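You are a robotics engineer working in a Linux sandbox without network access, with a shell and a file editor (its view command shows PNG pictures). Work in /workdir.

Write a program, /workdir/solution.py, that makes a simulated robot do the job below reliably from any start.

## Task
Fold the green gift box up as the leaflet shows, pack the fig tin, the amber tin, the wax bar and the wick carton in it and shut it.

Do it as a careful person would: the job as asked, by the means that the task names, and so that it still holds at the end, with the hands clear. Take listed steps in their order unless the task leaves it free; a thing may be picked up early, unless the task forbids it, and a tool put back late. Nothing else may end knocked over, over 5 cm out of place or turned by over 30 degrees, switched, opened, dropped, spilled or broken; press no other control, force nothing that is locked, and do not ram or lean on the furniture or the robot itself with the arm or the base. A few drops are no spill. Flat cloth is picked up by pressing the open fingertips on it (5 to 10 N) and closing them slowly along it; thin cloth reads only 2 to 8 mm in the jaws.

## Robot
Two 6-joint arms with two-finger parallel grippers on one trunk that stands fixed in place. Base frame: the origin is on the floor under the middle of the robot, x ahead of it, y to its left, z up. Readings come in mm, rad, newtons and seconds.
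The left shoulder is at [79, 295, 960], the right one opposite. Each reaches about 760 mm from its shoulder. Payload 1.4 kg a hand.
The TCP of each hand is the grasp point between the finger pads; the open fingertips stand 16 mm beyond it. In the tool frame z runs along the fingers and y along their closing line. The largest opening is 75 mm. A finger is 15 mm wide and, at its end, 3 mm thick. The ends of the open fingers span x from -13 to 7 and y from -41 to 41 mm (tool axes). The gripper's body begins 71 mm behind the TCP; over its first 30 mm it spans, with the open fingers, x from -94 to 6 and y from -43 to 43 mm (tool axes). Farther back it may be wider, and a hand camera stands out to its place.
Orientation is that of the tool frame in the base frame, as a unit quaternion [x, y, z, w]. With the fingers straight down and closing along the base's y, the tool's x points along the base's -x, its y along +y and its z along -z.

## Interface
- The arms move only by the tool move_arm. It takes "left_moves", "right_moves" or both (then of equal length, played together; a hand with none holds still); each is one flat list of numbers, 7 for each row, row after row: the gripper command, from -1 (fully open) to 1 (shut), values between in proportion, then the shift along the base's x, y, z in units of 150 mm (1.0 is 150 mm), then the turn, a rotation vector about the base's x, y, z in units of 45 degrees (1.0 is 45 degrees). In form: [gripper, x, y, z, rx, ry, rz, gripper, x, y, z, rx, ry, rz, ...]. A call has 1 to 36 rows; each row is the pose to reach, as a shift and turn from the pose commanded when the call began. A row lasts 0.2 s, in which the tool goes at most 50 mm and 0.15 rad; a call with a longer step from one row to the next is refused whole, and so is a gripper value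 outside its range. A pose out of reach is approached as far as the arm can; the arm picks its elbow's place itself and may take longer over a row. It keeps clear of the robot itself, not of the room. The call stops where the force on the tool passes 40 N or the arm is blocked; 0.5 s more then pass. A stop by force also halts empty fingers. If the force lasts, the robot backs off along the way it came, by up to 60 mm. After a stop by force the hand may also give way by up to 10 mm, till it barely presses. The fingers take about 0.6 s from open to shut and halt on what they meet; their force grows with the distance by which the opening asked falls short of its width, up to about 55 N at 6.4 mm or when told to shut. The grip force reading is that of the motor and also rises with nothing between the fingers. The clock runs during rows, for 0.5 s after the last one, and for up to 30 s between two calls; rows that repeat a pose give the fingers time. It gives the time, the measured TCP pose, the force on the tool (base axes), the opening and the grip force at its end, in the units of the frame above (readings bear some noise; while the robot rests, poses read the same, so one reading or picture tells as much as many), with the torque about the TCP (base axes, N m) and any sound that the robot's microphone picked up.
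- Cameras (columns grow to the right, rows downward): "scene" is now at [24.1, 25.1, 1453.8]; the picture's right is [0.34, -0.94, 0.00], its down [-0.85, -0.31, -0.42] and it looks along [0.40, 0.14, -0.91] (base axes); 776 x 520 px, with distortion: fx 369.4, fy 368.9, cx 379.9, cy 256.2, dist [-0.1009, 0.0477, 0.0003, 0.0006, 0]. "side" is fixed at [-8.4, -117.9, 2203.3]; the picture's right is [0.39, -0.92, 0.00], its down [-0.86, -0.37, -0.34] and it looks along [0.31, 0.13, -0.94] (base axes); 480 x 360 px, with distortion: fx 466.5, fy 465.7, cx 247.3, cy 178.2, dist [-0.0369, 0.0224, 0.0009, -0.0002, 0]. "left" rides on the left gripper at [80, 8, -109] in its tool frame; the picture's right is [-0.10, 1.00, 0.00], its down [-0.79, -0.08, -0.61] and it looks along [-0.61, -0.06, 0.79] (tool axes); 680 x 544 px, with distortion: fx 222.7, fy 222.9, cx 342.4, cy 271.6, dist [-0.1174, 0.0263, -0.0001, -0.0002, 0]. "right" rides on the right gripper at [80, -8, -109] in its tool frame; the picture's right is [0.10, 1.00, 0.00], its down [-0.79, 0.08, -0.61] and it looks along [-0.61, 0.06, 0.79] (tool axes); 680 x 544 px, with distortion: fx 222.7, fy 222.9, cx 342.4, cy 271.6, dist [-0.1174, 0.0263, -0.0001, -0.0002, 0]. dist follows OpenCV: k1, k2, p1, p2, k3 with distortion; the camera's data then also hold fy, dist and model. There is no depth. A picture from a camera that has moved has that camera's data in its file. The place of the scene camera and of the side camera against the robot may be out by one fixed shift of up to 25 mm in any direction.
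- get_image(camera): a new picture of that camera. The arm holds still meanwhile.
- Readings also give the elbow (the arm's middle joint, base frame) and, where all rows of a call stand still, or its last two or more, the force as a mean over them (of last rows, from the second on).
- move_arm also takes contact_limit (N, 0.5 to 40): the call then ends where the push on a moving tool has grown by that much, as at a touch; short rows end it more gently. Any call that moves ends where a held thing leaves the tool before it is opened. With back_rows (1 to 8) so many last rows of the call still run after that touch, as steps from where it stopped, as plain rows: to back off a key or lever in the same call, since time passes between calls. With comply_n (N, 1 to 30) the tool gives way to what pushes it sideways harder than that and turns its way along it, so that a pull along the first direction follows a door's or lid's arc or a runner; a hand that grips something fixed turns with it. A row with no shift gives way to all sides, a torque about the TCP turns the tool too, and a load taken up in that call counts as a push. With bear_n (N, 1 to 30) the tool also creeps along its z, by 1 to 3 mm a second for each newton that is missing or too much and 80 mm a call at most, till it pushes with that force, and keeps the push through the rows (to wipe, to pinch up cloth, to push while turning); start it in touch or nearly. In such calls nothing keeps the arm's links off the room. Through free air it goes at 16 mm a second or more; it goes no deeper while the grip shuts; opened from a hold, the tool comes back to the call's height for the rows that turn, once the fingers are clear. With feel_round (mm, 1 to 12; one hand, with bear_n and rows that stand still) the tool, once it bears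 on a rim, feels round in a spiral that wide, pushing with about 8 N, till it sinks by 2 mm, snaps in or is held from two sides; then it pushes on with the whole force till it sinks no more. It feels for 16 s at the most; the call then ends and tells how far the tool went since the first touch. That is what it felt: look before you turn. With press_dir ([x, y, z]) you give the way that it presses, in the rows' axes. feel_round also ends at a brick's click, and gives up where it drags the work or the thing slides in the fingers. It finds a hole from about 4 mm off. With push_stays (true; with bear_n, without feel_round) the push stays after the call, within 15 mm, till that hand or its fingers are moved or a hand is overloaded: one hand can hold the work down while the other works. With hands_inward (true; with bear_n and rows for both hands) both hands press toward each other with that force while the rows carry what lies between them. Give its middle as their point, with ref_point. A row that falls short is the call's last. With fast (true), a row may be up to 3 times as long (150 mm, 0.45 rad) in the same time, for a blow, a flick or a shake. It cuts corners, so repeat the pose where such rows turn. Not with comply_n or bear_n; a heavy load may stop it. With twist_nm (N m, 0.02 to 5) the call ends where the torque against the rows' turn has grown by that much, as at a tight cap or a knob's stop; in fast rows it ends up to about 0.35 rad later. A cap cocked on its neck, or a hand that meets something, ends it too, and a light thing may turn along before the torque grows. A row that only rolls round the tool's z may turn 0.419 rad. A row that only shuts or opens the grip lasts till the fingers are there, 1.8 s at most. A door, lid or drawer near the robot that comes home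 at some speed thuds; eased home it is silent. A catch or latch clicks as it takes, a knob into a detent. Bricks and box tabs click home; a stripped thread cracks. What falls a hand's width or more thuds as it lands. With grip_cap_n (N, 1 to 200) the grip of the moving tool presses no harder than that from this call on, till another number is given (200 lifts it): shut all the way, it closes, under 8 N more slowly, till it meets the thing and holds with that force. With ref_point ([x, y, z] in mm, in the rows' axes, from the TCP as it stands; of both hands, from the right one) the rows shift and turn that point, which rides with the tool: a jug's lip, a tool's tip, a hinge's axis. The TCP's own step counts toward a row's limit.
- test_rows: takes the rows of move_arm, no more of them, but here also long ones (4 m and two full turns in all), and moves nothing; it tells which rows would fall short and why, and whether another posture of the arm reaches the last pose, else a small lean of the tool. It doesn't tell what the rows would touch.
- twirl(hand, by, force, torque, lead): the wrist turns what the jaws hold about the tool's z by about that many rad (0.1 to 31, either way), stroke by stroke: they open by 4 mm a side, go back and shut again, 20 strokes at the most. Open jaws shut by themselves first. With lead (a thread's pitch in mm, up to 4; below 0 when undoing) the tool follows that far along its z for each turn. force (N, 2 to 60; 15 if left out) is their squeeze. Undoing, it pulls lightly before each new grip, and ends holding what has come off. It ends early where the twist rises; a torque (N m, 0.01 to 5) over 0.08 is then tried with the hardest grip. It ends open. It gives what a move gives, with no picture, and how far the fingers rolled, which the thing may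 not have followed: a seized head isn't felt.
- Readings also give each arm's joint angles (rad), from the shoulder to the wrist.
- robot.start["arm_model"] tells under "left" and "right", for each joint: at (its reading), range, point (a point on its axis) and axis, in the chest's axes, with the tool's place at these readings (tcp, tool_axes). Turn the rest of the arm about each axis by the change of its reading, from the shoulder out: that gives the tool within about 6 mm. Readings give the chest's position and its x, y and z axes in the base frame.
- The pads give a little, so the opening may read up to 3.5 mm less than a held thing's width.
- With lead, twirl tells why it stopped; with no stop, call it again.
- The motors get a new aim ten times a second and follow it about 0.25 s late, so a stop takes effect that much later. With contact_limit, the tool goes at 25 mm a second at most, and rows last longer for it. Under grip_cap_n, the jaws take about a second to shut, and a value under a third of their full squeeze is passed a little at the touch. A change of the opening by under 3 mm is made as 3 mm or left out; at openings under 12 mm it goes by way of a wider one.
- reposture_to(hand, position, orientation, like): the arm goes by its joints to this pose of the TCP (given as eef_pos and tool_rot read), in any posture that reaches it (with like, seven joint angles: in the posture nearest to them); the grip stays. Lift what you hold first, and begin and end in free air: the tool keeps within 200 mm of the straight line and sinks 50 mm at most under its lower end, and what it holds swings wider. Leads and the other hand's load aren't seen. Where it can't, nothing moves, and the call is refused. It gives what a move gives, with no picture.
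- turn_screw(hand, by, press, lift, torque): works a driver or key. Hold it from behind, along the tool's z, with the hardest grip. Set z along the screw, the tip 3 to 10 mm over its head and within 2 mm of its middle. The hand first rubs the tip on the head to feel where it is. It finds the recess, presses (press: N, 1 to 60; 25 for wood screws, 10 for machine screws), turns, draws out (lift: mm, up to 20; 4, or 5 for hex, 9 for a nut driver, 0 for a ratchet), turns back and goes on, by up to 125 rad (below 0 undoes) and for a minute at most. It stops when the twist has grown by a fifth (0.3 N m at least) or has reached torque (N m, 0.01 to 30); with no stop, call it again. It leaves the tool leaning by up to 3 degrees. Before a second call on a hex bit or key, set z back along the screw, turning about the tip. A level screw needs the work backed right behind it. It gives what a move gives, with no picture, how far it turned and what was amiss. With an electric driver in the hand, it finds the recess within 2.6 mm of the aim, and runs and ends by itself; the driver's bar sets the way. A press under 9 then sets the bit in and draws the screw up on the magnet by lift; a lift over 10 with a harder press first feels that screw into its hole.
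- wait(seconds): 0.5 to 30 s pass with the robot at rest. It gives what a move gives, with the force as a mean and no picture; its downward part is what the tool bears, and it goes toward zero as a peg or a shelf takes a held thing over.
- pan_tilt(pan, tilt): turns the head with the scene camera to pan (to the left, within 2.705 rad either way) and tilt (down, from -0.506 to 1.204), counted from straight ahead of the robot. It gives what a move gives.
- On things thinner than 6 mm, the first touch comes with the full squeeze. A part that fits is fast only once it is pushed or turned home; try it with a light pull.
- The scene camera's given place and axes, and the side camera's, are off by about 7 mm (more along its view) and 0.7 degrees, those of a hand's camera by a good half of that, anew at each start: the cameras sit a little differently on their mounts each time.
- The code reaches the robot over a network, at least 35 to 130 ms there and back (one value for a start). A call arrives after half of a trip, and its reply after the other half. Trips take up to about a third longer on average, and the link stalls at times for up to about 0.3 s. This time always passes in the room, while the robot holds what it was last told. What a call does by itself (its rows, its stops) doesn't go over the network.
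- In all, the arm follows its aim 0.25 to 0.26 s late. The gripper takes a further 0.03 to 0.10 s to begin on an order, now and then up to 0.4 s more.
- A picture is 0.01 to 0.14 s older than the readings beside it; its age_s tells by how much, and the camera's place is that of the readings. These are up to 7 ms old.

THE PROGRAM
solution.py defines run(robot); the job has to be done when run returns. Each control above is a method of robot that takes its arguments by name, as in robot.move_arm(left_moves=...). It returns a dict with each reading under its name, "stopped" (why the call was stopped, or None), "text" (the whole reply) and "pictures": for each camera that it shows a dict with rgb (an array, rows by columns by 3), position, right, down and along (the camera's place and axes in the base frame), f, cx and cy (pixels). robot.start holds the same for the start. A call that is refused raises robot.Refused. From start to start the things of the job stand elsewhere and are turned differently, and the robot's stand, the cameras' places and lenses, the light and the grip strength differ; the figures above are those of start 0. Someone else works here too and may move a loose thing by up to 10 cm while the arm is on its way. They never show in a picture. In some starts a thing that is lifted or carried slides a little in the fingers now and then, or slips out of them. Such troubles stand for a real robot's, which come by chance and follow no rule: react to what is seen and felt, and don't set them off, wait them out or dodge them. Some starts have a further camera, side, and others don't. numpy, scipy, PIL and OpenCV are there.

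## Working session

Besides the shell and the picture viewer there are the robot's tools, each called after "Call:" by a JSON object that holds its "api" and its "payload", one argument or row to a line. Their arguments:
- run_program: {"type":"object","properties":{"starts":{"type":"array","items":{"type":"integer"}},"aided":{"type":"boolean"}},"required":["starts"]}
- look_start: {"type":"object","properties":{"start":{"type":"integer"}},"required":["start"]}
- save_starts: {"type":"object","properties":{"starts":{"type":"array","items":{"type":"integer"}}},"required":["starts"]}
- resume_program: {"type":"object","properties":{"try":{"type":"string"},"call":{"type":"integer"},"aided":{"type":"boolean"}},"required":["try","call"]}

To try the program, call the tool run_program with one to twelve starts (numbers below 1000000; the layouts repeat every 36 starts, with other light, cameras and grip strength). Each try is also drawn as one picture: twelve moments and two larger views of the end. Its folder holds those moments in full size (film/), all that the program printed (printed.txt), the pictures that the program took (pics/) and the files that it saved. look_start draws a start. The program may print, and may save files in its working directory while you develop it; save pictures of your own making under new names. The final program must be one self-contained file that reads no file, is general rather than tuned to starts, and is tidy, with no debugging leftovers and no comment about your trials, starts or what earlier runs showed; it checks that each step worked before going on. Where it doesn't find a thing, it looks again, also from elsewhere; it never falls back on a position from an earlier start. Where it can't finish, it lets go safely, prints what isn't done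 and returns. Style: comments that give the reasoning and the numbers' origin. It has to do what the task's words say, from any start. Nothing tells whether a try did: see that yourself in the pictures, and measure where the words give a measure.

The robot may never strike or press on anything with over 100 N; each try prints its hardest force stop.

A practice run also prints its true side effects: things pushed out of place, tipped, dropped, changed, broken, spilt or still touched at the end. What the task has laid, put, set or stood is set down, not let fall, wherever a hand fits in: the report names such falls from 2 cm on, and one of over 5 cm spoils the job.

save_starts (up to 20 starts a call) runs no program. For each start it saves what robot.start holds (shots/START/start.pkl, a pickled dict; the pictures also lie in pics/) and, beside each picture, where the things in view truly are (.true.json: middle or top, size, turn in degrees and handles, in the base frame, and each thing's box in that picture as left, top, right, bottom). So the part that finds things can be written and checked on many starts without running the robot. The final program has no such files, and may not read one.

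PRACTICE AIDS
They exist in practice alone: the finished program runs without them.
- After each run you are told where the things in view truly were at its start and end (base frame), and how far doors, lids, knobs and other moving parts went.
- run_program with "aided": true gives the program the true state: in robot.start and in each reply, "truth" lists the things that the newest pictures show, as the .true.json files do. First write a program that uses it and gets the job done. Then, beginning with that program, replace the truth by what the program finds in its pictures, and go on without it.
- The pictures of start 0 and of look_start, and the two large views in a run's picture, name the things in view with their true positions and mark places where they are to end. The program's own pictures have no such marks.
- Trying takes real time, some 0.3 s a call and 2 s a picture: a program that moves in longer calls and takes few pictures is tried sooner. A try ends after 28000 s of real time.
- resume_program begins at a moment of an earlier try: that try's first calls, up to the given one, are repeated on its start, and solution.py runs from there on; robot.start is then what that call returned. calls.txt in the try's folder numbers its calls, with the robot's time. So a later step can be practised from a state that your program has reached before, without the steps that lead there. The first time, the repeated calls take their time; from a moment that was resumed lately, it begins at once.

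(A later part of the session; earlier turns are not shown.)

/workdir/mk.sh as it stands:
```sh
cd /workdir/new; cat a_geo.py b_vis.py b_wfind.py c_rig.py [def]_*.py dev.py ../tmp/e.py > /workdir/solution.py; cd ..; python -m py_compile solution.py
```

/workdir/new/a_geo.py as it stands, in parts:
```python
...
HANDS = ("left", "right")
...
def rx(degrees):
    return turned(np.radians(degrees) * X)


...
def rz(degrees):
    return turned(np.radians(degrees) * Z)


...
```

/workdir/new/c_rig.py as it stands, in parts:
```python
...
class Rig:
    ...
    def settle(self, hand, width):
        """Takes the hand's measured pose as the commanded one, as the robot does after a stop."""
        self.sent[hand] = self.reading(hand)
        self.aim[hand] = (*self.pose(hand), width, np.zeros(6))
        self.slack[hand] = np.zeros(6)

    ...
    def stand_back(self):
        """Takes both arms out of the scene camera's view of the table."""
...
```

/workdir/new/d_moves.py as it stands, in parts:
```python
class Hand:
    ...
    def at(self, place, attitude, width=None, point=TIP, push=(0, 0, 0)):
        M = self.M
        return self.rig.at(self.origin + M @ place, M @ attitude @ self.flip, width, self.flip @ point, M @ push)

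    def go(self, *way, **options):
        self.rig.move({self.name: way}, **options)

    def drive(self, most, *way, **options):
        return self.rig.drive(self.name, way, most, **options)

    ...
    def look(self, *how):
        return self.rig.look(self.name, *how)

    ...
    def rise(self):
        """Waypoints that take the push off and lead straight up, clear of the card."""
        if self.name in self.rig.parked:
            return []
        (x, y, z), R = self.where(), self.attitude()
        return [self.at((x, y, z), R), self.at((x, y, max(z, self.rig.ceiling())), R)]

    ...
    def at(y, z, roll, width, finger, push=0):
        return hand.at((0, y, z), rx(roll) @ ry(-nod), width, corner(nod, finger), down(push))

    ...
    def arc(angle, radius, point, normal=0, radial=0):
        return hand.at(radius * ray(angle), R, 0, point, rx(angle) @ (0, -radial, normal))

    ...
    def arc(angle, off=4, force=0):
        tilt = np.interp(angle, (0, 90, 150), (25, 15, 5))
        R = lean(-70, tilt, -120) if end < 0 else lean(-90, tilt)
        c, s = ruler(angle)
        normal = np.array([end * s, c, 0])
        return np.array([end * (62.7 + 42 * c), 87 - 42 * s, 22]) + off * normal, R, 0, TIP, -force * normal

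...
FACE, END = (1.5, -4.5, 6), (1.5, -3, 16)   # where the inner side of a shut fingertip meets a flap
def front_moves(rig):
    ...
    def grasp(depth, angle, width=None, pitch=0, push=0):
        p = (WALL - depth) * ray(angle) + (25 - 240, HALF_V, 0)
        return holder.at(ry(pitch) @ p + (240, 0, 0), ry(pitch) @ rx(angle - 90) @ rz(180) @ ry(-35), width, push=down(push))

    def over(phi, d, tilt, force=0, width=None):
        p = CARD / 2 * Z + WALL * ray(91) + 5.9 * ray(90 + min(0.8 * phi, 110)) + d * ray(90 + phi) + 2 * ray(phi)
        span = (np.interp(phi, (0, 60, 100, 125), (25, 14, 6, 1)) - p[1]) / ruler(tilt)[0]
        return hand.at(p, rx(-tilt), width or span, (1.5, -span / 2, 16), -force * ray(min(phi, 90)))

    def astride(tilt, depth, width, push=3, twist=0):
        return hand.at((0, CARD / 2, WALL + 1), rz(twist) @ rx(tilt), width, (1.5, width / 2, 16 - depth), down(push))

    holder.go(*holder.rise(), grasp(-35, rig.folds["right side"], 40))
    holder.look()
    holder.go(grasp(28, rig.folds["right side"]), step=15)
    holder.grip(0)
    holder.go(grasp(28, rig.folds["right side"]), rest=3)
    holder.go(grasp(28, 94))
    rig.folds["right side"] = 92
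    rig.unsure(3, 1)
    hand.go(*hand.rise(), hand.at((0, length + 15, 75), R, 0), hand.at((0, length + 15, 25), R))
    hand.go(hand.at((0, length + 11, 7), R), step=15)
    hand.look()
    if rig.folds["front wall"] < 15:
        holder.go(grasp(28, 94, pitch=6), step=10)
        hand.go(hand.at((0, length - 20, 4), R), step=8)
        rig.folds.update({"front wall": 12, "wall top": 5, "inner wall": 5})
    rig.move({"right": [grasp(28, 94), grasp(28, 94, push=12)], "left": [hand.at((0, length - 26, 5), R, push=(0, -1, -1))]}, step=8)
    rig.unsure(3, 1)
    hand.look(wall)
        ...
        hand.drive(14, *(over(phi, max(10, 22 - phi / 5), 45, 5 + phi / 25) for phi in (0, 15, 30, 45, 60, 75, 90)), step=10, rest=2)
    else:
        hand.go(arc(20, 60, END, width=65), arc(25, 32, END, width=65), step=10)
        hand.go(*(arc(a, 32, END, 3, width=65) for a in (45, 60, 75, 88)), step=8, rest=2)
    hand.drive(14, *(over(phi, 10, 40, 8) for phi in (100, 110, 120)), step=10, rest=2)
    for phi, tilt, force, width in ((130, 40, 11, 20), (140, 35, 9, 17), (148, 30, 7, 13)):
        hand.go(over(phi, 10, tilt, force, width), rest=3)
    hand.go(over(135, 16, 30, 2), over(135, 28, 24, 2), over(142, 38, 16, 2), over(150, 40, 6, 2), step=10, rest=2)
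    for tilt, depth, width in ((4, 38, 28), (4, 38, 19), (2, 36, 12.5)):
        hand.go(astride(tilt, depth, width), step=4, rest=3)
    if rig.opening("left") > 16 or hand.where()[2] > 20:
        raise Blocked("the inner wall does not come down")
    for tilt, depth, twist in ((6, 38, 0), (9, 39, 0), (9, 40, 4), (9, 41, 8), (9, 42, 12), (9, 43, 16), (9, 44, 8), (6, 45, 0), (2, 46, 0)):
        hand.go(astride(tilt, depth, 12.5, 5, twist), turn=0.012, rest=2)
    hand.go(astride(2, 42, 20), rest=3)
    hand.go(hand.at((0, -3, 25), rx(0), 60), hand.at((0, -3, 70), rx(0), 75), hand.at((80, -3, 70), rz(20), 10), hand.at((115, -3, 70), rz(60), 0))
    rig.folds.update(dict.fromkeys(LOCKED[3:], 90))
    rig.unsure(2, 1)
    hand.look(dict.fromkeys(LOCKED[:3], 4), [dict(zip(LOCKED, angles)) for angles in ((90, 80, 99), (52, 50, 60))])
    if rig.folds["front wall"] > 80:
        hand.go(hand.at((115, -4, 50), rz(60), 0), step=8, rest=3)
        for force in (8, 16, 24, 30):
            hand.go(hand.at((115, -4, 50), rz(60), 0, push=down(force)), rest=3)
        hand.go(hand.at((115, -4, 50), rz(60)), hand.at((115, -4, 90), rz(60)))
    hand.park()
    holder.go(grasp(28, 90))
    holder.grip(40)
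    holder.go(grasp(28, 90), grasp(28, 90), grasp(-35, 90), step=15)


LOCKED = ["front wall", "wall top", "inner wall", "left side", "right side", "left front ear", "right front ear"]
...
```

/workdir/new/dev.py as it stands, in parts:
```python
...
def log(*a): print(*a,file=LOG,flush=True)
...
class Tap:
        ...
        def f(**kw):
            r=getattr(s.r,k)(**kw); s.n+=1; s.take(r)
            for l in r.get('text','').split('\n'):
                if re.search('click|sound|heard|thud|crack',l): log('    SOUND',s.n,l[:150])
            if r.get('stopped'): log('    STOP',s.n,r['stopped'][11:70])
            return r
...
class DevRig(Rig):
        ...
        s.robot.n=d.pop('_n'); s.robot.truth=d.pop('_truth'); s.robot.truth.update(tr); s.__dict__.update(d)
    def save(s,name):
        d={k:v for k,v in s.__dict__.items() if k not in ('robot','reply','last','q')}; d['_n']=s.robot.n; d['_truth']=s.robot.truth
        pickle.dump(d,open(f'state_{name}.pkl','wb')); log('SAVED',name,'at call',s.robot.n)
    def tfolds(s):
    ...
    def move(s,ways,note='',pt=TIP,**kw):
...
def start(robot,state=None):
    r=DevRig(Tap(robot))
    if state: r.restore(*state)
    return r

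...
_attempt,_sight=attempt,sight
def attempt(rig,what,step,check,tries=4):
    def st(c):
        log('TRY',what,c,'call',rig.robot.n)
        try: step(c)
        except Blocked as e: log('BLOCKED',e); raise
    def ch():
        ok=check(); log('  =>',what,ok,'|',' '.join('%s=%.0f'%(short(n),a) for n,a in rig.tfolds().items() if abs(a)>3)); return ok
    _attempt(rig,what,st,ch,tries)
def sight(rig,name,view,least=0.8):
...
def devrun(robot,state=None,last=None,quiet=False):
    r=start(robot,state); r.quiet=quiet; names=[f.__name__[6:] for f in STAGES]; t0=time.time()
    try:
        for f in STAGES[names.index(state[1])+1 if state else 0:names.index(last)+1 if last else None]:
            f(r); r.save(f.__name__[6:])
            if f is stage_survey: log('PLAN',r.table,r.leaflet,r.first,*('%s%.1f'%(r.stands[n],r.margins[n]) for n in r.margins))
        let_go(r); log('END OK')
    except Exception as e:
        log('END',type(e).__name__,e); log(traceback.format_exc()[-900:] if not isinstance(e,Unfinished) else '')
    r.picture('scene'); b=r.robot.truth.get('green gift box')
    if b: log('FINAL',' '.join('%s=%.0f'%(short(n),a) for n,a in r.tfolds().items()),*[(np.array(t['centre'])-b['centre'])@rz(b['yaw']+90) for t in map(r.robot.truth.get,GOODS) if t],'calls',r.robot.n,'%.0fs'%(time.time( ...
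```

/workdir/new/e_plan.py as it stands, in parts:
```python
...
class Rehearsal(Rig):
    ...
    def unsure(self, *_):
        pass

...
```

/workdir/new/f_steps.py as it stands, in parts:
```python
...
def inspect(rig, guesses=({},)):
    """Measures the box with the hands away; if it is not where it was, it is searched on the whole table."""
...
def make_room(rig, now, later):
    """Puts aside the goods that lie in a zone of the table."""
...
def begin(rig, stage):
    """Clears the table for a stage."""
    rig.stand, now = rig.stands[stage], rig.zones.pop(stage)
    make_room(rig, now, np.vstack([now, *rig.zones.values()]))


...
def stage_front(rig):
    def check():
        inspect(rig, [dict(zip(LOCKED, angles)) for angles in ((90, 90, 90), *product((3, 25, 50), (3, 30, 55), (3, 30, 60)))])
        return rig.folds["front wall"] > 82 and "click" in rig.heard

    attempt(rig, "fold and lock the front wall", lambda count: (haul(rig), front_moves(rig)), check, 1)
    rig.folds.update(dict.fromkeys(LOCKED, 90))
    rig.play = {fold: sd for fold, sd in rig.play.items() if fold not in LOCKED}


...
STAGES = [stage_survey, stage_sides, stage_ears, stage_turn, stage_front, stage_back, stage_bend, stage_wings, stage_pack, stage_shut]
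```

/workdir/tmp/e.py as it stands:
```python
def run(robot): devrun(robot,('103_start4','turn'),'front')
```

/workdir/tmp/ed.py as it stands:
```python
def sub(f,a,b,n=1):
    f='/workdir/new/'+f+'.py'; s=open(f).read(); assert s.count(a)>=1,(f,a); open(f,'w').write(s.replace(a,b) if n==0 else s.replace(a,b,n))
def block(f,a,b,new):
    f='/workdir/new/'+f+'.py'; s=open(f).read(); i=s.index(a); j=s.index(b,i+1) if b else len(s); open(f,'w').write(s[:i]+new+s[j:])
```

```bash
cd /workdir && for s in 2 3 4 5; do echo == $s; ./F 103_start$s 24 18; done
```

```text
== 2
165  l [-58 -60 38] is [-60 -60 38] F [-4 1 11] w23.0 g4  iw=20 wt=90 BOX[386 18 741 -89 0]
167  l [-58 -60 36] is [-61 -59 36] F [-4 2 15] w19.2 g11  iw=30 lfe=90 wt=95
169  l [-59 -60 36] is [-61 -58 36] F [-2 0 9] w14.7 g45  fw=89 iw=50 wt=98
170  l [-59 -60 36] is [-61 -58 37] F [-3 -0 5] w14.1 g12  
171  l [-52 -60 12] is [-53 -60 11] F [-3 -3 4] w27.8 g2  iw=54
172  l [-55 -60 11] is [-57 -62 8] F [-3 -2 3] w27.8 g1  iw=60
174  l [-59 -60 11] is [-60 -60 9] F [1 4 -0] w17.6 g8  fw=91 iw=91 lfe=92 rfe=92 wt=77
176  l [-61 -60 13] is [-65 -62 8] F [1 1 -1] w12.5 g0  iw=104 lfe=90 rfe=90 wt=72 BOX[388 20 741 -88 0]
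177  l [-64 -60 11] is [-66 -62 7] F [-4 -3 3] w11.8 g1  iw=107
178  l [-66 -60 9] is [-68 -63 6] F [-4 -3 4] w12.5 g5  
179  l [-65 -60 6] is [-68 -61 5] F [2 2 2] w11.8 g2  
180  l [-62 -60 3] is [-67 -60 3] F [2 4 3] w11.5 g0  
181  l [-58 -60 7] is [-62 -65 5] F [-1 0 -1] w19.5 g0  
182  l [-62 55 70] is [-68 50 69] F [-1 -3 -0]  
   look 183 l  124/151 [4 -8 -1] box [383 22] -89 off [-5 2 -2] -0.7 iw=99(107) wt=81(71) fw=89(90) OFF
184  l [-61 55 50] is [-63 56 51] F [1 -1 2]  
185  l [-61 55 50] is [-63 56 50] F [1 2 10]  
186  l [-61 55 50] is [-64 55 49] F [1 3 17]  
== 3
178  l [-68 -60 50] is [-67 -61 52] F [-2 1 3] w41.6 g0  iw=4 wt=29
179  l [-66 -60 47] is [-64 -61 50] F [-3 -0 5] w38.0 g0  iw=6 wt=36
180  l [-63 -60 44] is [-62 -61 47] F [-3 -1 7] w38.0 g1  iw=8 wt=44
181  l [-61 -60 41] is [-61 -61 43] F [-2 -0 8] w35.2 g2  wt=57
182  l [-60 -60 41] is [-59 -60 44] F [-3 0 5] w30.0 g1  iw=10 wt=67
183  l [-59 -60 39] is [-58 -61 42] F [-4 -1 11] w27.2 g2  iw=15 wt=70
184  l [-58 -60 38] is [-57 -61 41] F [-4 -1 12] w24.4 g2  iw=20 wt=72
185  l [-58 -60 36] is [-57 -61 40] F [-6 -1 16] w21.2 g10  iw=30
187  l [-59 -60 36] is [-59 -61 39] F [-2 -1 6] w16.0 g5  wt=97
188  l [-59 -60 36] is [-59 -60 39] F [-2 -0 6] w14.0 g12  iw=39 wt=100
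189  l [-52 -60 12] is [-50 -60 13] F [-2 -1 4] w29.2 g1  iw=49 lfe=90
190  l [-55 -60 11] is [-54 -61 9] F [-2 -3 3] w28.0 g1  iw=58
192  l [-59 -60 11] is [-60 -60 7] F [2 2 0] w20.0 g0  iw=92 wt=77 BOX[380 22 741 -86 0]
194  l [-61 -60 13] is [-62 -60 7] F [3 2 -2] w12.4 g2  iw=103 wt=72
195  l [-64 -60 11] is [-62 -62 7] F [-4 -3 3] w13.2 g6  
196  l [-66 -60 9] is [-64 -61 7] F [-4 -3 3] w12.8 g2  iw=107
198  l [-65 -60 6] is [-64 -60 3] F [2 0 1] w12.0 g0  wt=70
199  l [-62 -60 3] is [-64 -60 3] F [3 3 4] w12.0 g0  
== 4
176  l [-58 -60 38] is [-58 -60 41] F [-6 0 13] w23.0 g4  iw=29 wt=75
177  l [-58 -60 36] is [-58 -60 39] F [-6 1 17] w21.6 g8  iw=36
179  l [-59 -60 36] is [-60 -60 37] F [-3 0 7] w16.5 g6  iw=40 wt=97 BOX[381 19 741 -87 0]
180  l [-59 -60 36] is [-60 -59 37] F [-3 1 6] w14.3 g10  iw=47 lfe=91 wt=100
181  l [-52 -60 12] is [-52 -62 11] F [-3 -3 3] w29.1 g1  iw=51
182  l [-55 -60 11] is [-55 -62 7] F [-2 -2 2] w28.0 g0  iw=59
184  l [-59 -60 11] is [-60 -60 7] F [3 3 1] w18.8 g2  iw=90 wt=78
185  l [-61 -60 13] is [-63 -60 7] F [3 2 -2] w11.2 g1  iw=106 wt=71
186  l [-64 -60 11] is [-64 -62 7] F [-4 -3 3] w12.0 g6  
187  l [-66 -60 9] is [-66 -62 7] F [-7 -4 6] w10.4 g34  iw=110 rfe=90
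188  l [-65 -60 6] is [-64 -59 4] F [2 2 1] w12.9 g0  iw=107
189  l [-62 -60 3] is [-64 -58 3] F [3 3 3] w12.6 g0  
190  l [-58 -60 7] is [-60 -60 6] F [-1 -1 -0] w19.6 g0  
191  l [-62 55 70] is [-68 51 69] F [-2 -5 0] ['the right forearm leant on something, up to 5 N'] 
   look 192 l  122/147 [2 -5 -1] box [384 18] -88 off [2 -1 -2] 0.1 fw=90(90) wt=82(71) iw=99(106) OFF
193  l [-62 55 50] is [-63 56 51] F [-0 -0 3]  iw=106
194  l [-62 55 50] is [-65 56 49] F [0 1 10]  
195  l [-62 55 50] is [-64 55 49] F [-0 2 18]  
== 5
175  l [-58 -60 38] is [-58 -61 40] F [-4 -2 12] w24.7 g2  iw=23 wt=74
176  l [-58 -60 36] is [-59 -61 39] F [-3 -1 14] w21.1 g8  iw=26 wt=81
181  l [-59 -60 36] is [-59 -59 39] F [-3 1 9] w16.9 g5  iw=19 lfe=90 wt=99 BOX[394 19 741 -86 0]
182  l [-59 -60 36] is [-59 -59 39] F [-4 0 6] w14.0 g11  iw=31 wt=101
183  l [-52 -60 12] is [-52 -59 14] F [-3 -3 4] w28.6 g1  iw=48
184  l [-55 -60 11] is [-54 -60 10] F [-3 -2 4] w28.1 g1  iw=54
186  l [-59 -60 11] is [-62 -59 9] F [1 2 1] w18.7 g0  iw=97 wt=82 BOX[396 21 741 -85 0]
187  l [-61 -60 13] is [-65 -65 5] F [3 3 -2] w12.8 g0  
188  l [-64 -60 11] is [-66 -63 3] F [-3 -3 2] w12.8 g0  
189  l [-66 -60 9] is [-67 -63 3] F [-4 -4 3] w12.6 g2 ['heard: click, click'] wt=84
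190  l [-65 -60 6] is [-67 -61 3] F [3 3 2] w12.1 g0  
191  l [-62 -60 3] is [-66 -61 2] F [2 3 4] w12.1 g0  
192  l [-58 -60 7] is [-62 -64 4] F [-1 -0 -1] w20.2 g0  iw=95
193  l [-63 55 70] is [-68 51 66] F [-1 -2 -1] ['the right forearm leant on something, up to 4 N'] 
   look 194 l  126/150 [3 -6 -1] box [387 15] -88 off [-9 -6 -1] -1.6 fw=90(89) wt=82(84) iw=99(95) 
195  l [-61 55 50] is [-64 55 50] F [0 -1 1]  
196  l [-61 55 50] is [-65 55 48] F [1 1 9]  
197  l [-61 55 50] is [-64 54 46] F [-1 -1 16]  iw=89 wt=90
```

```bash
cd /workdir && cat new/a_geo.py | head -150
```

```text
import re
from collections import namedtuple
from contextlib import suppress
from copy import copy
from itertools import product

import cv2
import numpy as np
from scipy.optimize import least_squares
from scipy.spatial import cKDTree
from scipy.spatial.distance import cdist
from scipy.spatial.transform import Rotation

# Lengths are in mm, forces in N, the folds' and the tool's angles in degrees, joints in rad.
HANDS = ("left", "right")
OTHER = {"left": "right", "right": "left"}
SIDE = {"left": 1, "right": -1}
X, Y, Z = np.eye(3)
TABLE = 740.0                    # height of the table top
DOWN = np.diag([-1.0, 1, -1])    # tool axes with the fingers straight down, closing along y
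TIP = (1.5, 0, 16)               # middle of the fingers' ends in the tool frame
EYE = (80, 0, -109)              # about where a hand's camera is


class Unfinished(Exception):
    """A step that cannot be got done."""


def turned(vector):
    """Matrix of a rotation vector (rad)."""
    return cv2.Rodrigues(np.array(vector, float))[0]


def turn_of(matrix):
    """Rotation vector (rad) of a matrix."""
    return Rotation.from_matrix(matrix).as_rotvec()


def rx(degrees):
    return turned(np.radians(degrees) * X)


def ry(degrees):
    return turned(np.radians(degrees) * Y)


def rz(degrees):
    return turned(np.radians(degrees) * Z)


def heading(degrees):
    return rz(degrees)[:, 0]


def wrap(degrees, period=360):
    return (degrees + period / 2) % period - period / 2


def lean(azimuth, tilt, yaw=0):
    """Attitude of a hand that is turned by yaw and whose fingers point tilt off plumb toward azimuth."""
    return turned(np.radians(tilt) * heading(azimuth - 90)) @ rz(yaw)


def ruler(degrees):
    """Cosine and sine of an angle."""
    return heading(degrees)[:2]


# ---------------------------------------------------------------- arms

# Link lengths and joint ranges are those of robot.start["arm_model"]; the left arm mirrors the right.
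SHOULDER = np.array([60, -300, 960.0])
WRIST_TO_TCP = np.array([44, 0, 166.3])
UPPER_ARM, FOREARM = 264.0, np.array([245, 0, 60.0])
TOOL_AT_ZERO = np.array([[0, 0, 1], [0, 1, 0], [-1, 0, 0.0]])
MIRROR = np.diag([1.0, -1, 1])
JOINT_LOW = np.array([-2.583, -1.536, 0.035, -1.536, 0.035, -2.059])
JOINT_HIGH = np.array([3.019, 2.059, 3.054, 1.536, 3.107, 2.059])


def chain(hand, q):
    """TCP, tool axes, a point on each joint's axis and these axes."""
    A = turned(q[0] * Z)
    pitch = q[1] + q[2] - np.pi / 2
    shoulder = SHOULDER + 20 * A[:, 0]
    elbow = shoulder + A @ turned(q[1] * Y)[:, 2] * UPPER_ARM
    wrist = elbow + A @ turned(pitch * Y) @ FOREARM
    B = A @ turned((pitch + q[3]) * Y)
    knuckle = wrist + 74 * B[:, 0]
    R = B @ turned((np.pi / 2 - q[4]) * Z) @ turned(q[5] * X) @ TOOL_AT_ZERO
    p = knuckle + R @ WRIST_TO_TCP
    points = np.array([SHOULDER, shoulder, elbow, wrist, knuckle, knuckle])
    axes = np.array([Z, A[:, 1], A[:, 1], A[:, 1], -B[:, 2], R[:, 2]])
    if hand == "left":
        return MIRROR @ p, MIRROR @ R @ MIRROR, points @ MIRROR, -axes @ MIRROR
    return p, R, points, axes


def forward(hand, q):
    return chain(hand, q)[:2]


def inverse(hand, p, R):
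    """Joint angles for a pose of the TCP, or None where the arm is too short."""
    if hand == "left":
        p, R = MIRROR @ p, MIRROR @ R @ MIRROR
    w = p - R @ WRIST_TO_TCP - SHOULDER
    q1 = np.arctan2(w[1], w[0])
    A = turned(q1 * Z)
    z = A.T @ R[:, 2]
    q5 = np.pi / 2 - np.arcsin(np.clip(z[1], -1, 1))
    pitch = np.arctan2(-z[2], z[0])
    pitch += 2 * np.pi * (pitch < -np.pi / 2)
    M = (A @ turned(pitch * Y) @ turned((np.pi / 2 - q5) * Z)).T @ R @ TOOL_AT_ZERO.T
    out, up = np.hypot(w[0], w[1]) - 20 - 74 * np.cos(pitch), w[2] + 74 * np.sin(pitch)
    span, fore = np.hypot(out, up), np.linalg.norm(FOREARM)
    c = (UPPER_ARM ** 2 + fore ** 2 - span ** 2) / (2 * UPPER_ARM * fore)
    if abs(c) > 1:
        return None
    q2 = np.arctan2(out, up) - np.arccos((UPPER_ARM ** 2 + span ** 2 - fore ** 2) / (2 * UPPER_ARM * span))
    q3 = np.pi - np.arccos(c) + np.arctan2(FOREARM[2], FOREARM[0])
    return np.array([q1, q2, q3, pitch - (q2 + q3 - np.pi / 2), q5, np.arctan2(M[2, 1], M[1, 1])])


# Corners of the gripper's racks and body, of its camera and of the wrist, in the tool frame.
HULL = np.array([(x, y, z) for xs, half, zs in (((-80, 6), 50, (-55, -71)), ((-94, 6), 43, (-71, -101)),
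                                                ((65, 95), 22, (-95, -125)), ((-74, -14), 30, (-166, -200)))
                 for x in np.linspace(*xs, 3) for y in (-half, 0, half) for z in zs], float)


def room(p, R):
    """How far (mm) the hand stays off the table and off what the robot keeps clear of by itself: the
    plate that the arms stand on (below z = 865, behind x = 165) and 75 mm round the shoulders."""
    x, y, z = (p + HULL @ R.T).T
    shoulders = np.maximum(np.hypot(x - SHOULDER[0], np.abs(y) + SHOULDER[1]) - 75, z - 1060)
    return min(np.maximum(x - 165, z - 865).min(), shoulders.min(), z.min() - TABLE)


def bones(hand, p, R):
    """Points along the forearm, the wrist and the gripper."""
    points = chain(hand, inverse(hand, p, R))[2]
    joints = points[2], points[3], points[4], p + R @ (-44, 0, -80)
    return np.concatenate([np.linspace(a, b, n) for a, b, n in zip(joints, joints[1:], (10, 4, 4))])


def leeway(hand, p, R):
    """How far (rad) the nearest joint is from its end at a pose; below zero it is out of reach."""
    q = inverse(hand, p, R)
    # The last bit of the elbow's way adds little reach, and counts half.
    return -9.0 if q is None else min((q - JOINT_LOW).min(), ((JOINT_HIGH - q) * (1, 1, 0.5, 1, 1, 1)).min())
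```

```bash
cd /workdir && for s in 2 3 4; do echo == $s; ./F 103_start$s 12 12; done; ./F 104 8 8
```

```text
== 2
181  l [-58 -60 7] is [-62 -65 5] F [-1 0 -1] w19.5 g0  
182  l [-62 55 70] is [-68 50 69] F [-1 -3 -0]  
   look 183 l  124/151 [4 -8 -1] box [383 22] -89 off [-5 2 -2] -0.7 iw=99(107) wt=81(71) fw=89(90) OFF
184  l [-61 55 50] is [-63 56 51] F [1 -1 2]  
185  l [-61 55 50] is [-63 56 50] F [1 2 10]  
186  l [-61 55 50] is [-64 55 49] F [1 3 17]  
187  l [-61 55 50] is [-65 53 47] F [-1 -0 24]  
188  l [-61 55 50] is [-66 51 41] F [-0 1 28]  iw=106
189  l [-61 55 90] is [-63 56 91] F [1 3 -1]  
190  l [-203 -20 117] is [-204 -18 115] F [0 5 -1]  
   look 194 s  326/371  box [382 22] -89 off [-6 2 -2] -0.7 iw=90(106) wt=90(72) fw=89(90) OFF
  => fold and lock the front wall False | rfe=90 iw=106 wt=72 fw=90 rs=90 lfe=90 ls=90 rbe=92 lbe=91
== 3
192  l [-59 -60 11] is [-60 -60 7] F [2 2 0] w20.0 g0  iw=92 wt=77 BOX[380 22 741 -86 0]
194  l [-61 -60 13] is [-62 -60 7] F [3 2 -2] w12.4 g2  iw=103 wt=72
195  l [-64 -60 11] is [-62 -62 7] F [-4 -3 3] w13.2 g6  
196  l [-66 -60 9] is [-64 -61 7] F [-4 -3 3] w12.8 g2  iw=107
198  l [-65 -60 6] is [-64 -60 3] F [2 0 1] w12.0 g0  wt=70
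199  l [-62 -60 3] is [-64 -60 3] F [3 3 4] w12.0 g0  
200  l [-58 -60 7] is [-62 -63 4] F [-2 -1 -1] w20.0 g0  
201  l [-62 55 70] is [-68 51 68] F [-1 -3 1] ['the right forearm leant on something, up to 5 N'] fw=52 iw=62 lfe=88 rfe=90 w
   look 202 l  153/188 [4 -9 -3] box [380 19] -88 off [-3 -6 -2] -1.3 tilt 1 iw=65(62) fw=54(52) wt=54(53) 
203  l [-206 -16 117] is [-207 -16 116] F [1 2 -2]  
   look 207 s  377/405  box [380 19] -88 off [-2 -5 -1] -1.3 iw=59(62) fw=49(52) wt=56(53) 
  => fold and lock the front wall False | rfe=90 iw=62 lfe=88 ls=88 fw=52 wt=53 lbe=92 rs=86 rbe=92
== 4
190  l [-58 -60 7] is [-60 -60 6] F [-1 -1 -0] w19.6 g0  
191  l [-62 55 70] is [-68 51 69] F [-2 -5 0] ['the right forearm leant on something, up to 5 N'] 
   look 192 l  122/147 [2 -5 -1] box [384 18] -88 off [2 -1 -2] 0.1 fw=90(90) wt=82(71) iw=99(106) OFF
193  l [-62 55 50] is [-63 56 51] F [-0 -0 3]  iw=106
194  l [-62 55 50] is [-65 56 49] F [0 1 10]  
195  l [-62 55 50] is [-64 55 49] F [-0 2 18]  
196  l [-62 55 50] is [-64 54 48] F [-2 -2 25]  
197  l [-62 55 50] is [-65 50 42] F [-1 -1 29]  iw=104
198  l [-62 55 90] is [-63 56 89] F [-0 0 -1]  
199  l [-207 -18 116] is [-207 -17 116] F [1 3 1]  
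   look 203 s  349/375  box [382 19] -88 off [1 -1 -2] -0.6 fw=89(90) wt=90(72) iw=90(104) OFF
  => fold and lock the front wall False | lbe=92 ls=90 lfe=90 fw=90 wt=72 iw=104 rbe=92 rfe=90 rs=90
208  l [-61 55 50] is [-63 57 48] F [-1 -1 9] ['heard: click, click'] TIP [-58.9 2.0] [89.5 84.6 94.5]
209  l [-61 55 50] is [-63 57 47] F [-1 -2 16]  TIP [-58.9 1.7] [89.5 87.3 91.9]
210  l [-61 55 50] is [-63 55 46] F [-1 -0 23]  TIP [-59.6 1.1] [89.8 92.6 87.4]
211  l [-61 55 50] is [-64 52 40] F [-1 -1 28]  TIP [-59.8 1.1] [89.8 92.8 87.4]
212  l [-61 55 90] is [-61 56 88] F [0 2 -1]  TIP [-59.2 1.2] [89.8 92.1 87.4]
213  l [-208 -21 116] is [-208 -20 115] F [1 3 -0]  TIP [-58.9 1.2] [89.7 91.7 87.4]
   look 217 s  348/372  box [385 19] -88 off [2 -1 -1] 0.2 fw=89(89) iw=90(88) wt=90(92) 
  => fold and lock the front wall True | lbe=92 ls=90 lfe=90 fw=89 wt=92 iw=88 rbe=92 rfe=90 rs=92
```

```bash
cd /workdir && ./F 103_start3 60 34 1
```

```text
TRY fold and lock the front wall 1 call 207
   look 209 r  155/201 [-1 -1 -1] box [381 17] -88 off [-1 -7 -1] -1.3  
213  l [-181 -60 25] is [-181 -61 24] F [1 -0 2]  
214  l [-177 -60 7] is [-177 -62 6] F [-1 -0 2]  
   look 215 l  293/302 [1 3 -0] box [380 18] -89 off [-1 -8 -2] -1.6 tilt 1  
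216  l [-140 -60 5] is [-139 -62 3] F [-1 1 1]  
   look 217 l  266/274 [2 2 0] box [379 20] -88 off [-2 -5 -0] -1.9 iw=58(62) fw=53(52) wt=55(53) 
218  l [-71 -60 32] is [-71 -60 32] F [-1 0 1] w65.2 g0  fw=58 lfe=95 wt=55
219  l [-43 -60 50] is [-43 -58 51] F [-3 -2 0] w65.2 g0  fw=80 iw=59 lfe=92 wt=52
220  l [-60 -60 41] is [-60 -59 34] F [4 1 5] w30.4 g2  iw=66 lfe=89 wt=57
221  l [-59 -60 39] is [-58 -59 35] F [0 -1 1] w28.0 g4  iw=71 wt=54
222  l [-58 -60 38] is [-58 -60 34] F [-0 -2 0] w24.0 g8  fw=83 iw=92 wt=40
224  l [-58 -60 36] is [-59 -60 32] F [1 2 12] w18.8 g50  fw=88 iw=124 wt=20
225  l [-59 -60 36] is [-58 -60 32] F [1 1 3] w18.4 g15  iw=112 wt=36
226  l [-59 -60 36] is [-58 -59 33] F [1 1 2] w15.6 g27  iw=119 wt=34
227  l [-52 -60 12] is [-52 -62 9] F [-2 -3 2] w28.8 g0  iw=90 wt=64
228  l [-55 -60 11] is [-54 -62 5] F [-3 -3 1] w28.8 g0  iw=92
229  l [-59 -60 11] is [-62 -60 4] F [2 1 -1] w20.0 g1  fw=89 iw=103 wt=69
230  l [-61 -60 13] is [-61 -61 5] F [4 3 -2] w12.4 g1  iw=106
231  l [-64 -60 11] is [-62 -62 4] F [-2 -2 2] w12.4 g1  wt=72
232  l [-66 -60 9] is [-64 -62 4] F [-3 -2 4] w12.8 g3  iw=108
233  l [-65 -60 6] is [-64 -61 3] F [3 3 2] w12.0 g1  
234  l [-62 -60 3] is [-63 -60 2] F [3 3 4] w12.0 g0  
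235  l [-58 -60 7] is [-58 -62 5] F [-1 -1 -0] w20.0 g0  iw=99
236  l [-62 55 70] is [-65 53 68] F [-1 -2 -0]  fw=50 iw=68 wt=48
   look 237 l  157/178 [1 -4 -2] box [381 21] -88 off [-1 -5 -0] -1.7 iw=65(68) fw=51(50) wt=53(48) OFF
238  l [-204 -14 119] is [-206 -14 117] F [1 3 -1]  
   look 242 s  380/405  box [378 21] -87 off [-2 -5 -0] -1.4 iw=59(68) fw=47(50) wt=56(48) OFF
  => fold and lock the front wall False | rfe=90 iw=68 lfe=88 ls=88 fw=50 wt=48 lbe=92 rs=85 rbe=92
```

```bash
cd /workdir && cat tmp/ed.py && python - <<'E'
import sys; sys.path.insert(0,'tmp')
from ed import *
sub('f_steps','''    rig.stand, now = rig.stands[stage], rig.zones.pop(stage)
    make_room(rig, now, np.vstack([now, *rig.zones.values()]))''','''    rig.stand, zones = rig.stands[stage], list(rig.zones.values())[list(rig.zones).index(stage):]
    make_room(rig, zones[0], np.vstack(zones))''')
sub('f_steps','check, 1)\n    rig.folds.update','check, 6)\n    rig.folds.update')
sub('dev','''    def st(c):
        log('TRY',what,c,'call',rig.robot.n)''','''    done=rig.__dict__.setdefault('done',set())
    if what in done and 'aside' not in what: return
    def st(c):
        log('TRY',what,c,'call',rig.robot.n); rig.save('%d'%rig.robot.n,False)''')
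sub('dev','    _attempt(rig,what,st,ch,tries)','    _attempt(rig,what,st,ch,tries); done.add(what)')
sub('dev',"def save(s,name):","def save(s,name,say=True):")
sub('dev',"'wb')); log('SAVED',name,'at call',s.robot.n)","'wb'))\n        if say: log('SAVED',name,'at call',s.robot.n)")
sub('dev',"for f in STAGES[names.index(state[1])+1 if state else 0:names.index(last)+1 if last else None]:\n            f(r)","for f in STAGES[0 if not state else names.index(state[1])+1 if state[1] in names else r.stage:names.index(last)+1 if last else None]:\n            r.stage=STAGES.index(f); f(r)")
block('d_moves','''    hand.go(*hand.rise(), hand.at((0, length + 15, 75), R, 0), hand.at((0, length + 15, 25), R))
    hand.go(hand.at((0, length + 11, 7), R), step=15)''','''    for tilt, depth, width in ((4, 38, 28)''','''    if rig.folds["front wall"] > 80:
        hand.go(*hand.rise(), astride(0, -25, 40, 0))
        hand.look()
        hand.go(astride(0, 30, 40, 0), step=10)
    else:
        fold_over()
''')
sub('d_moves','''    holder.go(*holder.rise(), grasp(-35, rig.folds["right side"], 40))''','''    def fold_over():
        hand.go(*hand.rise(), hand.at((0, length + 15, 75), R, 0), hand.at((0, length + 15, 25), R))
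        hand.go(hand.at((0, length + 11, 7), R), step=15)
        hand.look()
        if rig.folds["front wall"] < 15:
            holder.go(grasp(28, 94, pitch=6), step=10)
            hand.go(hand.at((0, length - 20, 4), R), step=8)
            rig.folds.update({"front wall": 12, "wall top": 5, "inner wall": 5})
        rig.move({"right": [grasp(28, 94), grasp(28, 94, push=12)], "left": [hand.at((0, length - 26, 5), R, push=(0, -1, -1))]}, step=8)
        rig.unsure(3, 1)
        hand.look(wall)
        if rig.folds["wall top"] + rig.folds["inner wall"] < 50 or rig.folds["front wall"] < 30:
            hand.drive(8, *(hand.at((0, y, 3), R, push=(0, -3, 0)) for y in (62, 52, 42)), step=6)
            hand.go(*(arc(a, 46, FACE, 4, 2) for a in (28, 38, 48, 56)), step=8)
            hand.drive(8, *(arc(a, 38, END, 4) for a in (65, 75, 85, 91, 91)), step=8, rest=2)
            hand.go(hand.at((0, 4, 60), rx(-45), 0, push=(0, -3, 0)), step=10)
            hand.drive(14, *(over(phi, max(10, 22 - phi / 5), 45, 5 + phi / 25) for phi in (0, 15, 30, 45, 60, 75, 90)), step=10, rest=2)
            hand.drive(14, *(over(phi, 10, 40, 8) for phi in (100, 110, 120)), step=10, rest=2)
            for phi, tilt, force, width in ((130, 40, 11, 20), (140, 35, 9, 17), (148, 30, 7, 13)):
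                hand.go(over(phi, 10, tilt, force, width), rest=3)
            hand.go(over(135, 16, 30, 2), step=10)
        else:
            hand.go(arc(20, 60, END, width=65), arc(25, 32, END, width=65), step=10)
            hand.go(*(arc(a, 32, END, 3, width=65) for a in (45, 60, 75, 88)), step=8, rest=2)
            hand.go(over(100, 26, 38, 1), over(118, 26, 31, 2), step=8, rest=2)
        hand.go(over(135, 28, 24, 2), over(142, 38, 16, 2), over(150, 40, 6, 2), step=10, rest=2)

    holder.go(*holder.rise(), grasp(-35, rig.folds["right side"], 40))''')
sub('d_moves','''    hand.go(hand.at((0, -3, 25), rx(0), 60), hand.at((0, -3, 70), rx(0), 75), hand.at((80, -3, 70), rz(20), 10), hand.at((115, -3, 70), rz(60), 0))''','''    hand.go(hand.at((0, -3, 25), rx(0), 60))
    hand.go(hand.at((0, -3, 70), rx(0), 75))
    hand.go(hand.at((80, -3, 70), rz(20), 10))
    hand.go(hand.at((115, -3, 70), rz(60), 0))''')
E
grep -n "def fold_over" -A52 new/d_moves.py | tail -30; echo "def run(robot): devrun(robot,('103_start3','turn'),'front')" > tmp/e.py; sh mk.sh
```

```text
def sub(f,a,b,n=1):
    f='/workdir/new/'+f+'.py'; s=open(f).read(); assert s.count(a)>=1,(f,a); open(f,'w').write(s.replace(a,b) if n==0 else s.replace(a,b,n))
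def block(f,a,b,new):
    f='/workdir/new/'+f+'.py'; s=open(f).read(); i=s.index(a); j=s.index(b,i+1) if b else len(s); open(f,'w').write(s[:i]+new+s[j:])
201-            hand.go(*(arc(a, 32, END, 3, width=65) for a in (45, 60, 75, 88)), step=8, rest=2)
202-            hand.go(over(100, 26, 38, 1), over(118, 26, 31, 2), step=8, rest=2)
203-        hand.go(over(135, 28, 24, 2), over(142, 38, 16, 2), over(150, 40, 6, 2), step=10, rest=2)
204-
205-    holder.go(*holder.rise(), grasp(-35, rig.folds["right side"], 40))
206-    holder.look()
207-    holder.go(grasp(28, rig.folds["right side"]), step=15)
208-    holder.grip(0)
209-    holder.go(grasp(28, rig.folds["right side"]), rest=3)
210-    holder.go(grasp(28, 94))
211-    rig.folds["right side"] = 92
212-    rig.unsure(3, 1)
213-    if rig.folds["front wall"] > 80:
214-        hand.go(*hand.rise(), astride(0, -25, 40, 0))
215-        hand.look()
216-        hand.go(astride(0, 30, 40, 0), step=10)
217-    else:
218-        fold_over()
219-    for tilt, depth, width in ((4, 38, 28), (4, 38, 19), (2, 36, 12.5)):
220-        hand.go(astride(tilt, depth, width), step=4, rest=3)
221-    if rig.opening("left") > 16 or hand.where()[2] > 20:
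222-        raise Blocked("the inner wall does not come down")
223-    for tilt, depth, twist in ((6, 38, 0), (9, 39, 0), (9, 40, 4), (9, 41, 8), (9, 42, 12), (9, 43, 16), (9, 44, 8), (6, 45, 0), (2, 46, 0)):
224-        hand.go(astride(tilt, depth, 12.5, 5, twist), turn=0.012, rest=2)
225-    hand.go(astride(2, 42, 20), rest=3)
226-    hand.go(hand.at((0, -3, 25), rx(0), 60))
227-    hand.go(hand.at((0, -3, 70), rx(0), 75))
228-    hand.go(hand.at((80, -3, 70), rz(20), 10))
229-    hand.go(hand.at((115, -3, 70), rz(60), 0))
230-    rig.folds.update(dict.fromkeys(LOCKED[3:], 90))
```

Call:
{"api": "resume_program", "payload": {
  "try": "103_start3",
  "call": 152,
  "aided": true
}}

```text
start 3: the program ran to its end; ended at 425 s after 70 calls; force stops 0; side effects: none; picture: runs/105_start3/film.png
truly, at the start (base frame, mm): green gift box middle [465.0, -108.0, 741.0], turned -93.0 degrees; fig tin middle [721.0, -292.0, 749.0], turned -63.0 degrees; green gift box inside top [467.0, -108.0, 742.0], turned -93.0 degrees; amber tin middle [493.0, -373.0, 749.0], turned 46.0 degrees; wax bar middle [359.0, 144.0, 749.0], turned 155.0 degrees; wick carton middle [522.0, 118.0, 749.0], turned 65.0 degrees; slat thirty of the second blind middle [212.0, 555.0, 944.0], turned to 0.0 degrees (shut -45.0, open 35.0); slat twenty-nine of the second blind middle [212.0, 555.0, 989.0], turned to 0.0 degrees (shut -45.0, open 35.0); slat thirty-one of the second blind middle [212.0, 555.0, 899.0], turned to 0.0 degrees (shut -45.0, open 35.0); slat twenty-eight of the second blind middle [212.0, 555.0, 1035.0], turned to 0.0 degrees (shut -45.0, open 35.0); slat thirty-two of the second blind middle [212.0, 555.0, 854.0], turned to 0.0 degrees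 (shut -45.0, open 35.0); slat twenty-seven of the second blind middle [212.0, 555.0, 1080.0], turned to 0.0 degrees (shut -45.0, open 35.0); slat thirty-three of the second blind middle [212.0, 555.0, 809.0], turned to 0.0 degrees (shut -45.0, open 35.0); slat thirty-four of the second blind middle [212.0, 555.0, 763.0], turned to 0.0 degrees (shut -45.0, open 35.0); slat thirty-five of the second blind middle [212.0, 555.0, 718.0], turned to 0.0 degrees (shut -45.0, open 35.0); green gift box right front ear middle [367.0, -213.0, 741.0], turned to -0.0 degrees (shut 90.0, open 0.0)
truly, at the end (base frame, mm): green gift box middle [379.0, 25.0, 741.0], turned -176.0 degrees; fig tin middle [721.0, -292.0, 749.0], turned -63.0 degrees; green gift box inside top [379.0, 23.0, 743.0], turned -176.0 degrees; amber tin middle [493.0, -373.0, 749.0], turned 46.0 degrees; wax bar middle [512.0, 207.0, 749.0], turned 77.0 degrees; wick carton middle [574.0, 190.0, 749.0], turned -14.0 degrees; green gift box lid flap middle [397.0, -231.0, 741.0], turned to 0.0 degrees (shut 90.0, open 0.0); green gift box lid middle [392.0, -150.0, 741.0], turned to -0.1 degrees (shut 90.0, open 0.0); green gift box right lid wing middle [292.0, -160.0, 741.0], turned to 0.6 degrees (shut 90.0, open 0.0); green gift box wall top middle [375.0, 88.0, 790.0], turned to 90.3 degrees (shut 90.0, open 0.0); green gift box front wall middle [374.0, 91.0, 766.0], turned to 89.4 degrees (shut 90.0, open 0.0); green gift box inner wall middle [375.0, 84.0, 766.0], turned to 88.8 degrees (shut 90.0, open 0.0); green gift box right front ear middle [318.0, 84.0, 765.0], turned to 89.6 degrees (shut 90.0, open 0.0); green gift box left front ear middle [432.0, 92.0, 766.0], turned to 89.6 degrees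 (shut 90.0, open 0.0); green gift box left lid wing middle [492.0, -146.0, 742.0], turned to 0.9 degrees (shut 90.0, open 0.0); green gift box back wall middle [386.0, -65.0, 741.0], turned to 0.1 degrees (shut 90.0, open 0.0)
truly, parts that move: slat thirty of the second blind turns from -45 (shut) to 35 (open) degrees: 0 at the start, 0 to 0 on the way, 0 at the end; slat twenty-nine of the second blind turns from -45 (shut) to 35 (open) degrees: 0 at the start, 0 to 0 on the way, 0 at the end; slat thirty-one of the second blind turns from -45 (shut) to 35 (open) degrees: 0 at the start, 0 to 0 on the way, 0 at the end; slat twenty-eight of the second blind turns from -45 (shut) to 35 (open) degrees: 0 at the start, 0 to 0 on the way, 0 at the end; slat thirty-two of the second blind turns from -45 (shut) to 35 (open) degrees: 0 at the start, 0 to 0 on the way, 0 at the end; slat twenty-seven of the second blind turns from -45 (shut) to 35 (open) degrees: 0 at the start, 0 to 0 on the way, 0 at the end; slat thirty-three of the second blind turns from -45 (shut) to 35 (open) degrees: 0 at the start, 0 to 0 on the way, 0 at the end; slat thirty-four of the second blind turns from -45 (shut) to 35 (open) degrees: 0 at the start, 0 to 0 on the way, 0 at the end
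```

```bash
cd /workdir && ./F 105 32 32; grep -c TRY runs/105*/log.txt
```

```text
185  l [-58 -60 36] is [-57 -61 41] F [-6 0 16] w20.4 g11  iw=23 wt=74
187  l [-59 -60 36] is [-58 -60 40] F [-3 -1 8] w16.0 g4  iw=17 wt=95
188  l [-59 -60 36] is [-59 -60 40] F [-3 1 7] w14.0 g11  iw=26 wt=101
189  l [-56 -60 32] is [-54 -58 40] F [-3 -2 4] w23.2 g1  iw=13 wt=94
190  l [-52 -60 12] is [-50 -60 13] F [-2 -2 4] w28.8 g1  iw=49 lfe=90 wt=100
191  l [-55 -60 11] is [-52 -60 9] F [-3 -2 3] w28.4 g1  iw=56
193  l [-59 -60 11] is [-58 -58 9] F [3 1 1] w18.4 g9  TIP [-49.0 3.5] [90.5 79.4 87.8]
195  l [-61 -60 13] is [-62 -60 8] F [1 2 -1] w13.6 g0  TIP [-57.2 3.3] [90.4 70.6 106.2]
196  l [-64 -60 11] is [-62 -62 3] F [-3 -3 1] w13.6 g0  TIP [-56.6 3.3] [90.3 71.2 104.8]
197  l [-66 -60 10] is [-64 -62 4] F [-4 -1 2] w11.2 g9  TIP [-60.1 3.2] [90.5 71.3 108.9]
198  l [-66 -60 9] is [-65 -61 4] F [-1 0 3] w11.2 g11  TIP [-60.0 3.1] [90.5 71.8 108.4] BOX[380 23 741 -86 0]
199  l [-66 -60 8] is [-65 -62 4] F [0 3 4] w12.0 g14  TIP [-60.0 3.1] [90.5 72.6 107.6]
200  l [-67 -60 7] is [-65 -62 4] F [-1 0 5] w12.4 g16  TIP [-60.0 3.0] [90.5 73.3 106.9]
201  l [-67 -60 6] is [-64 -62 4] F [-2 -0 5] w12.4 g49  TIP [-60.1 3.0] [90.5 73.3 107.0]
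202  l [-67 -60 5] is [-64 -62 4] F [-6 -2 5] w10.4 g40  TIP [-60.1 3.0] [90.6 73.2 107.1]
203  l [-65 -60 4] is [-64 -61 4] F [2 3 3] w12.8 g0  TIP [-59.7 2.9] [90.3 74.7 105.2]
204  l [-62 -60 3] is [-64 -60 3] F [3 3 4] w12.8 g0  TIP [-59.6 2.8] [90.2 75.6 104.2]
205  l [-58 -60 7] is [-60 -63 6] F [-2 -1 -1] w20.0 g0  TIP [-58.8 2.8] [90.2 76.1 102.8]
206  l [-63 -60 25] is [-62 -61 26] F [2 1 -2] w59.6 g0  TIP [-58.8 2.7] [90.1 76.3 102.6]
207  l [-63 -60 70] is [-78 -66 64] F [-2 -0 -3] w74.8 g0  TIP [-58.9 2.7] [90.1 76.6 102.4]
208  l [-62 20 70] is [-64 19 70] F [-1 -5 -0] w10.4 g0  TIP [-58.9 2.7] [90.0 76.8 102.2]
209  l [-63 55 70] is [-66 51 69] F [-1 -2 1] ['the right forearm leant on something, up to 5 N'] TIP [-58.9 2.7] [90.0 77.1 
   look 210 l  134/148 [2 -6 -1] box [379 19] -88 off [-1 -5 -1] -1.7 wt=82(77) iw=99(102) fw=90(90) 
211  l [-61 55 50] is [-61 56 51] F [-0 -1 2]  TIP [-58.9 2.6] [89.9 77.7 101.3]
212  l [-61 55 50] is [-62 55 48] F [1 2 10] ['heard: click, click'] TIP [-58.9 2.0] [89.9 83.6 95.5]
213  l [-61 55 50] is [-63 55 48] F [0 1 17]  TIP [-58.9 1.9] [89.9 84.5 94.6]
214  l [-61 55 50] is [-63 52 45] F [-0 1 24]  TIP [-58.8 1.3] [90.1 90.1 89.0]
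215  l [-61 55 50] is [-65 50 41] F [-1 1 28]  TIP [-58.8 1.3] [90.2 90.3 88.8]
216  l [-61 55 90] is [-61 54 91] F [-1 0 -2]  TIP [-58.8 1.3] [90.2 90.3 88.8]
217  l [-206 -12 115] is [-206 -12 114] F [0 2 -0]  TIP [-58.8 1.3] [90.1 90.3 88.8] BOX[380 25 741 -86 0]
   look 221 s  325/354  box [377 20] -87 off [-2 -5 -1] -1.4 wt=90(90) iw=90(89) fw=88(89) 
  => fold and lock the front wall True | rfe=90 iw=89 lfe=90 ls=89 fw=89 wt=90 lbe=92 rs=92 rbe=92
1
```

```bash
cd /workdir && python - <<'E'
import sys; sys.path.insert(0,'tmp')
from ed import *
sub('d_moves','''    hand.go(hand.at((0, -3, 25), rx(0), 60))
    hand.go(hand.at((0, -3, 70), rx(0), 75))
    hand.go(hand.at((80, -3, 70), rz(20), 10))
    hand.go(hand.at((115, -3, 70), rz(60), 0))''','''    hand.go(hand.at((10, -3, 22), rx(-5), 45), hand.at((80, -3, 35), rx(-5)), hand.at((100, -3, 70), rx(0)), hand.at((115, -3, 70), rz(60), 0))''')
sub('d_moves','''        hand.go(*hand.rise(), astride(0, -25, 40, 0))
        hand.look()
        hand.go(astride(0, 30, 40, 0), step=10)''','''        hand.go(*hand.rise(), hand.at((80, -3, 75), rx(-5), 45))
        hand.look()
        hand.go(hand.at((80, -3, 35), rx(-5)), hand.at((10, -3, 22), rx(-5)), step=20)''')
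E
cat > tmp/e.py <<'E'
def run(robot):
    r=start(robot,('103_start4','turn')); r.robot.n=203
    for h in HANDS: r.settle(h,40)
    r.parked=set(); r.stand_back(); r.folds.update(dict.fromkeys(LOCKED,90)); inspect(r); r.parked=set(HANDS)
    stage_front(r)
E
sh mk.sh
```

```text
(no output)
```

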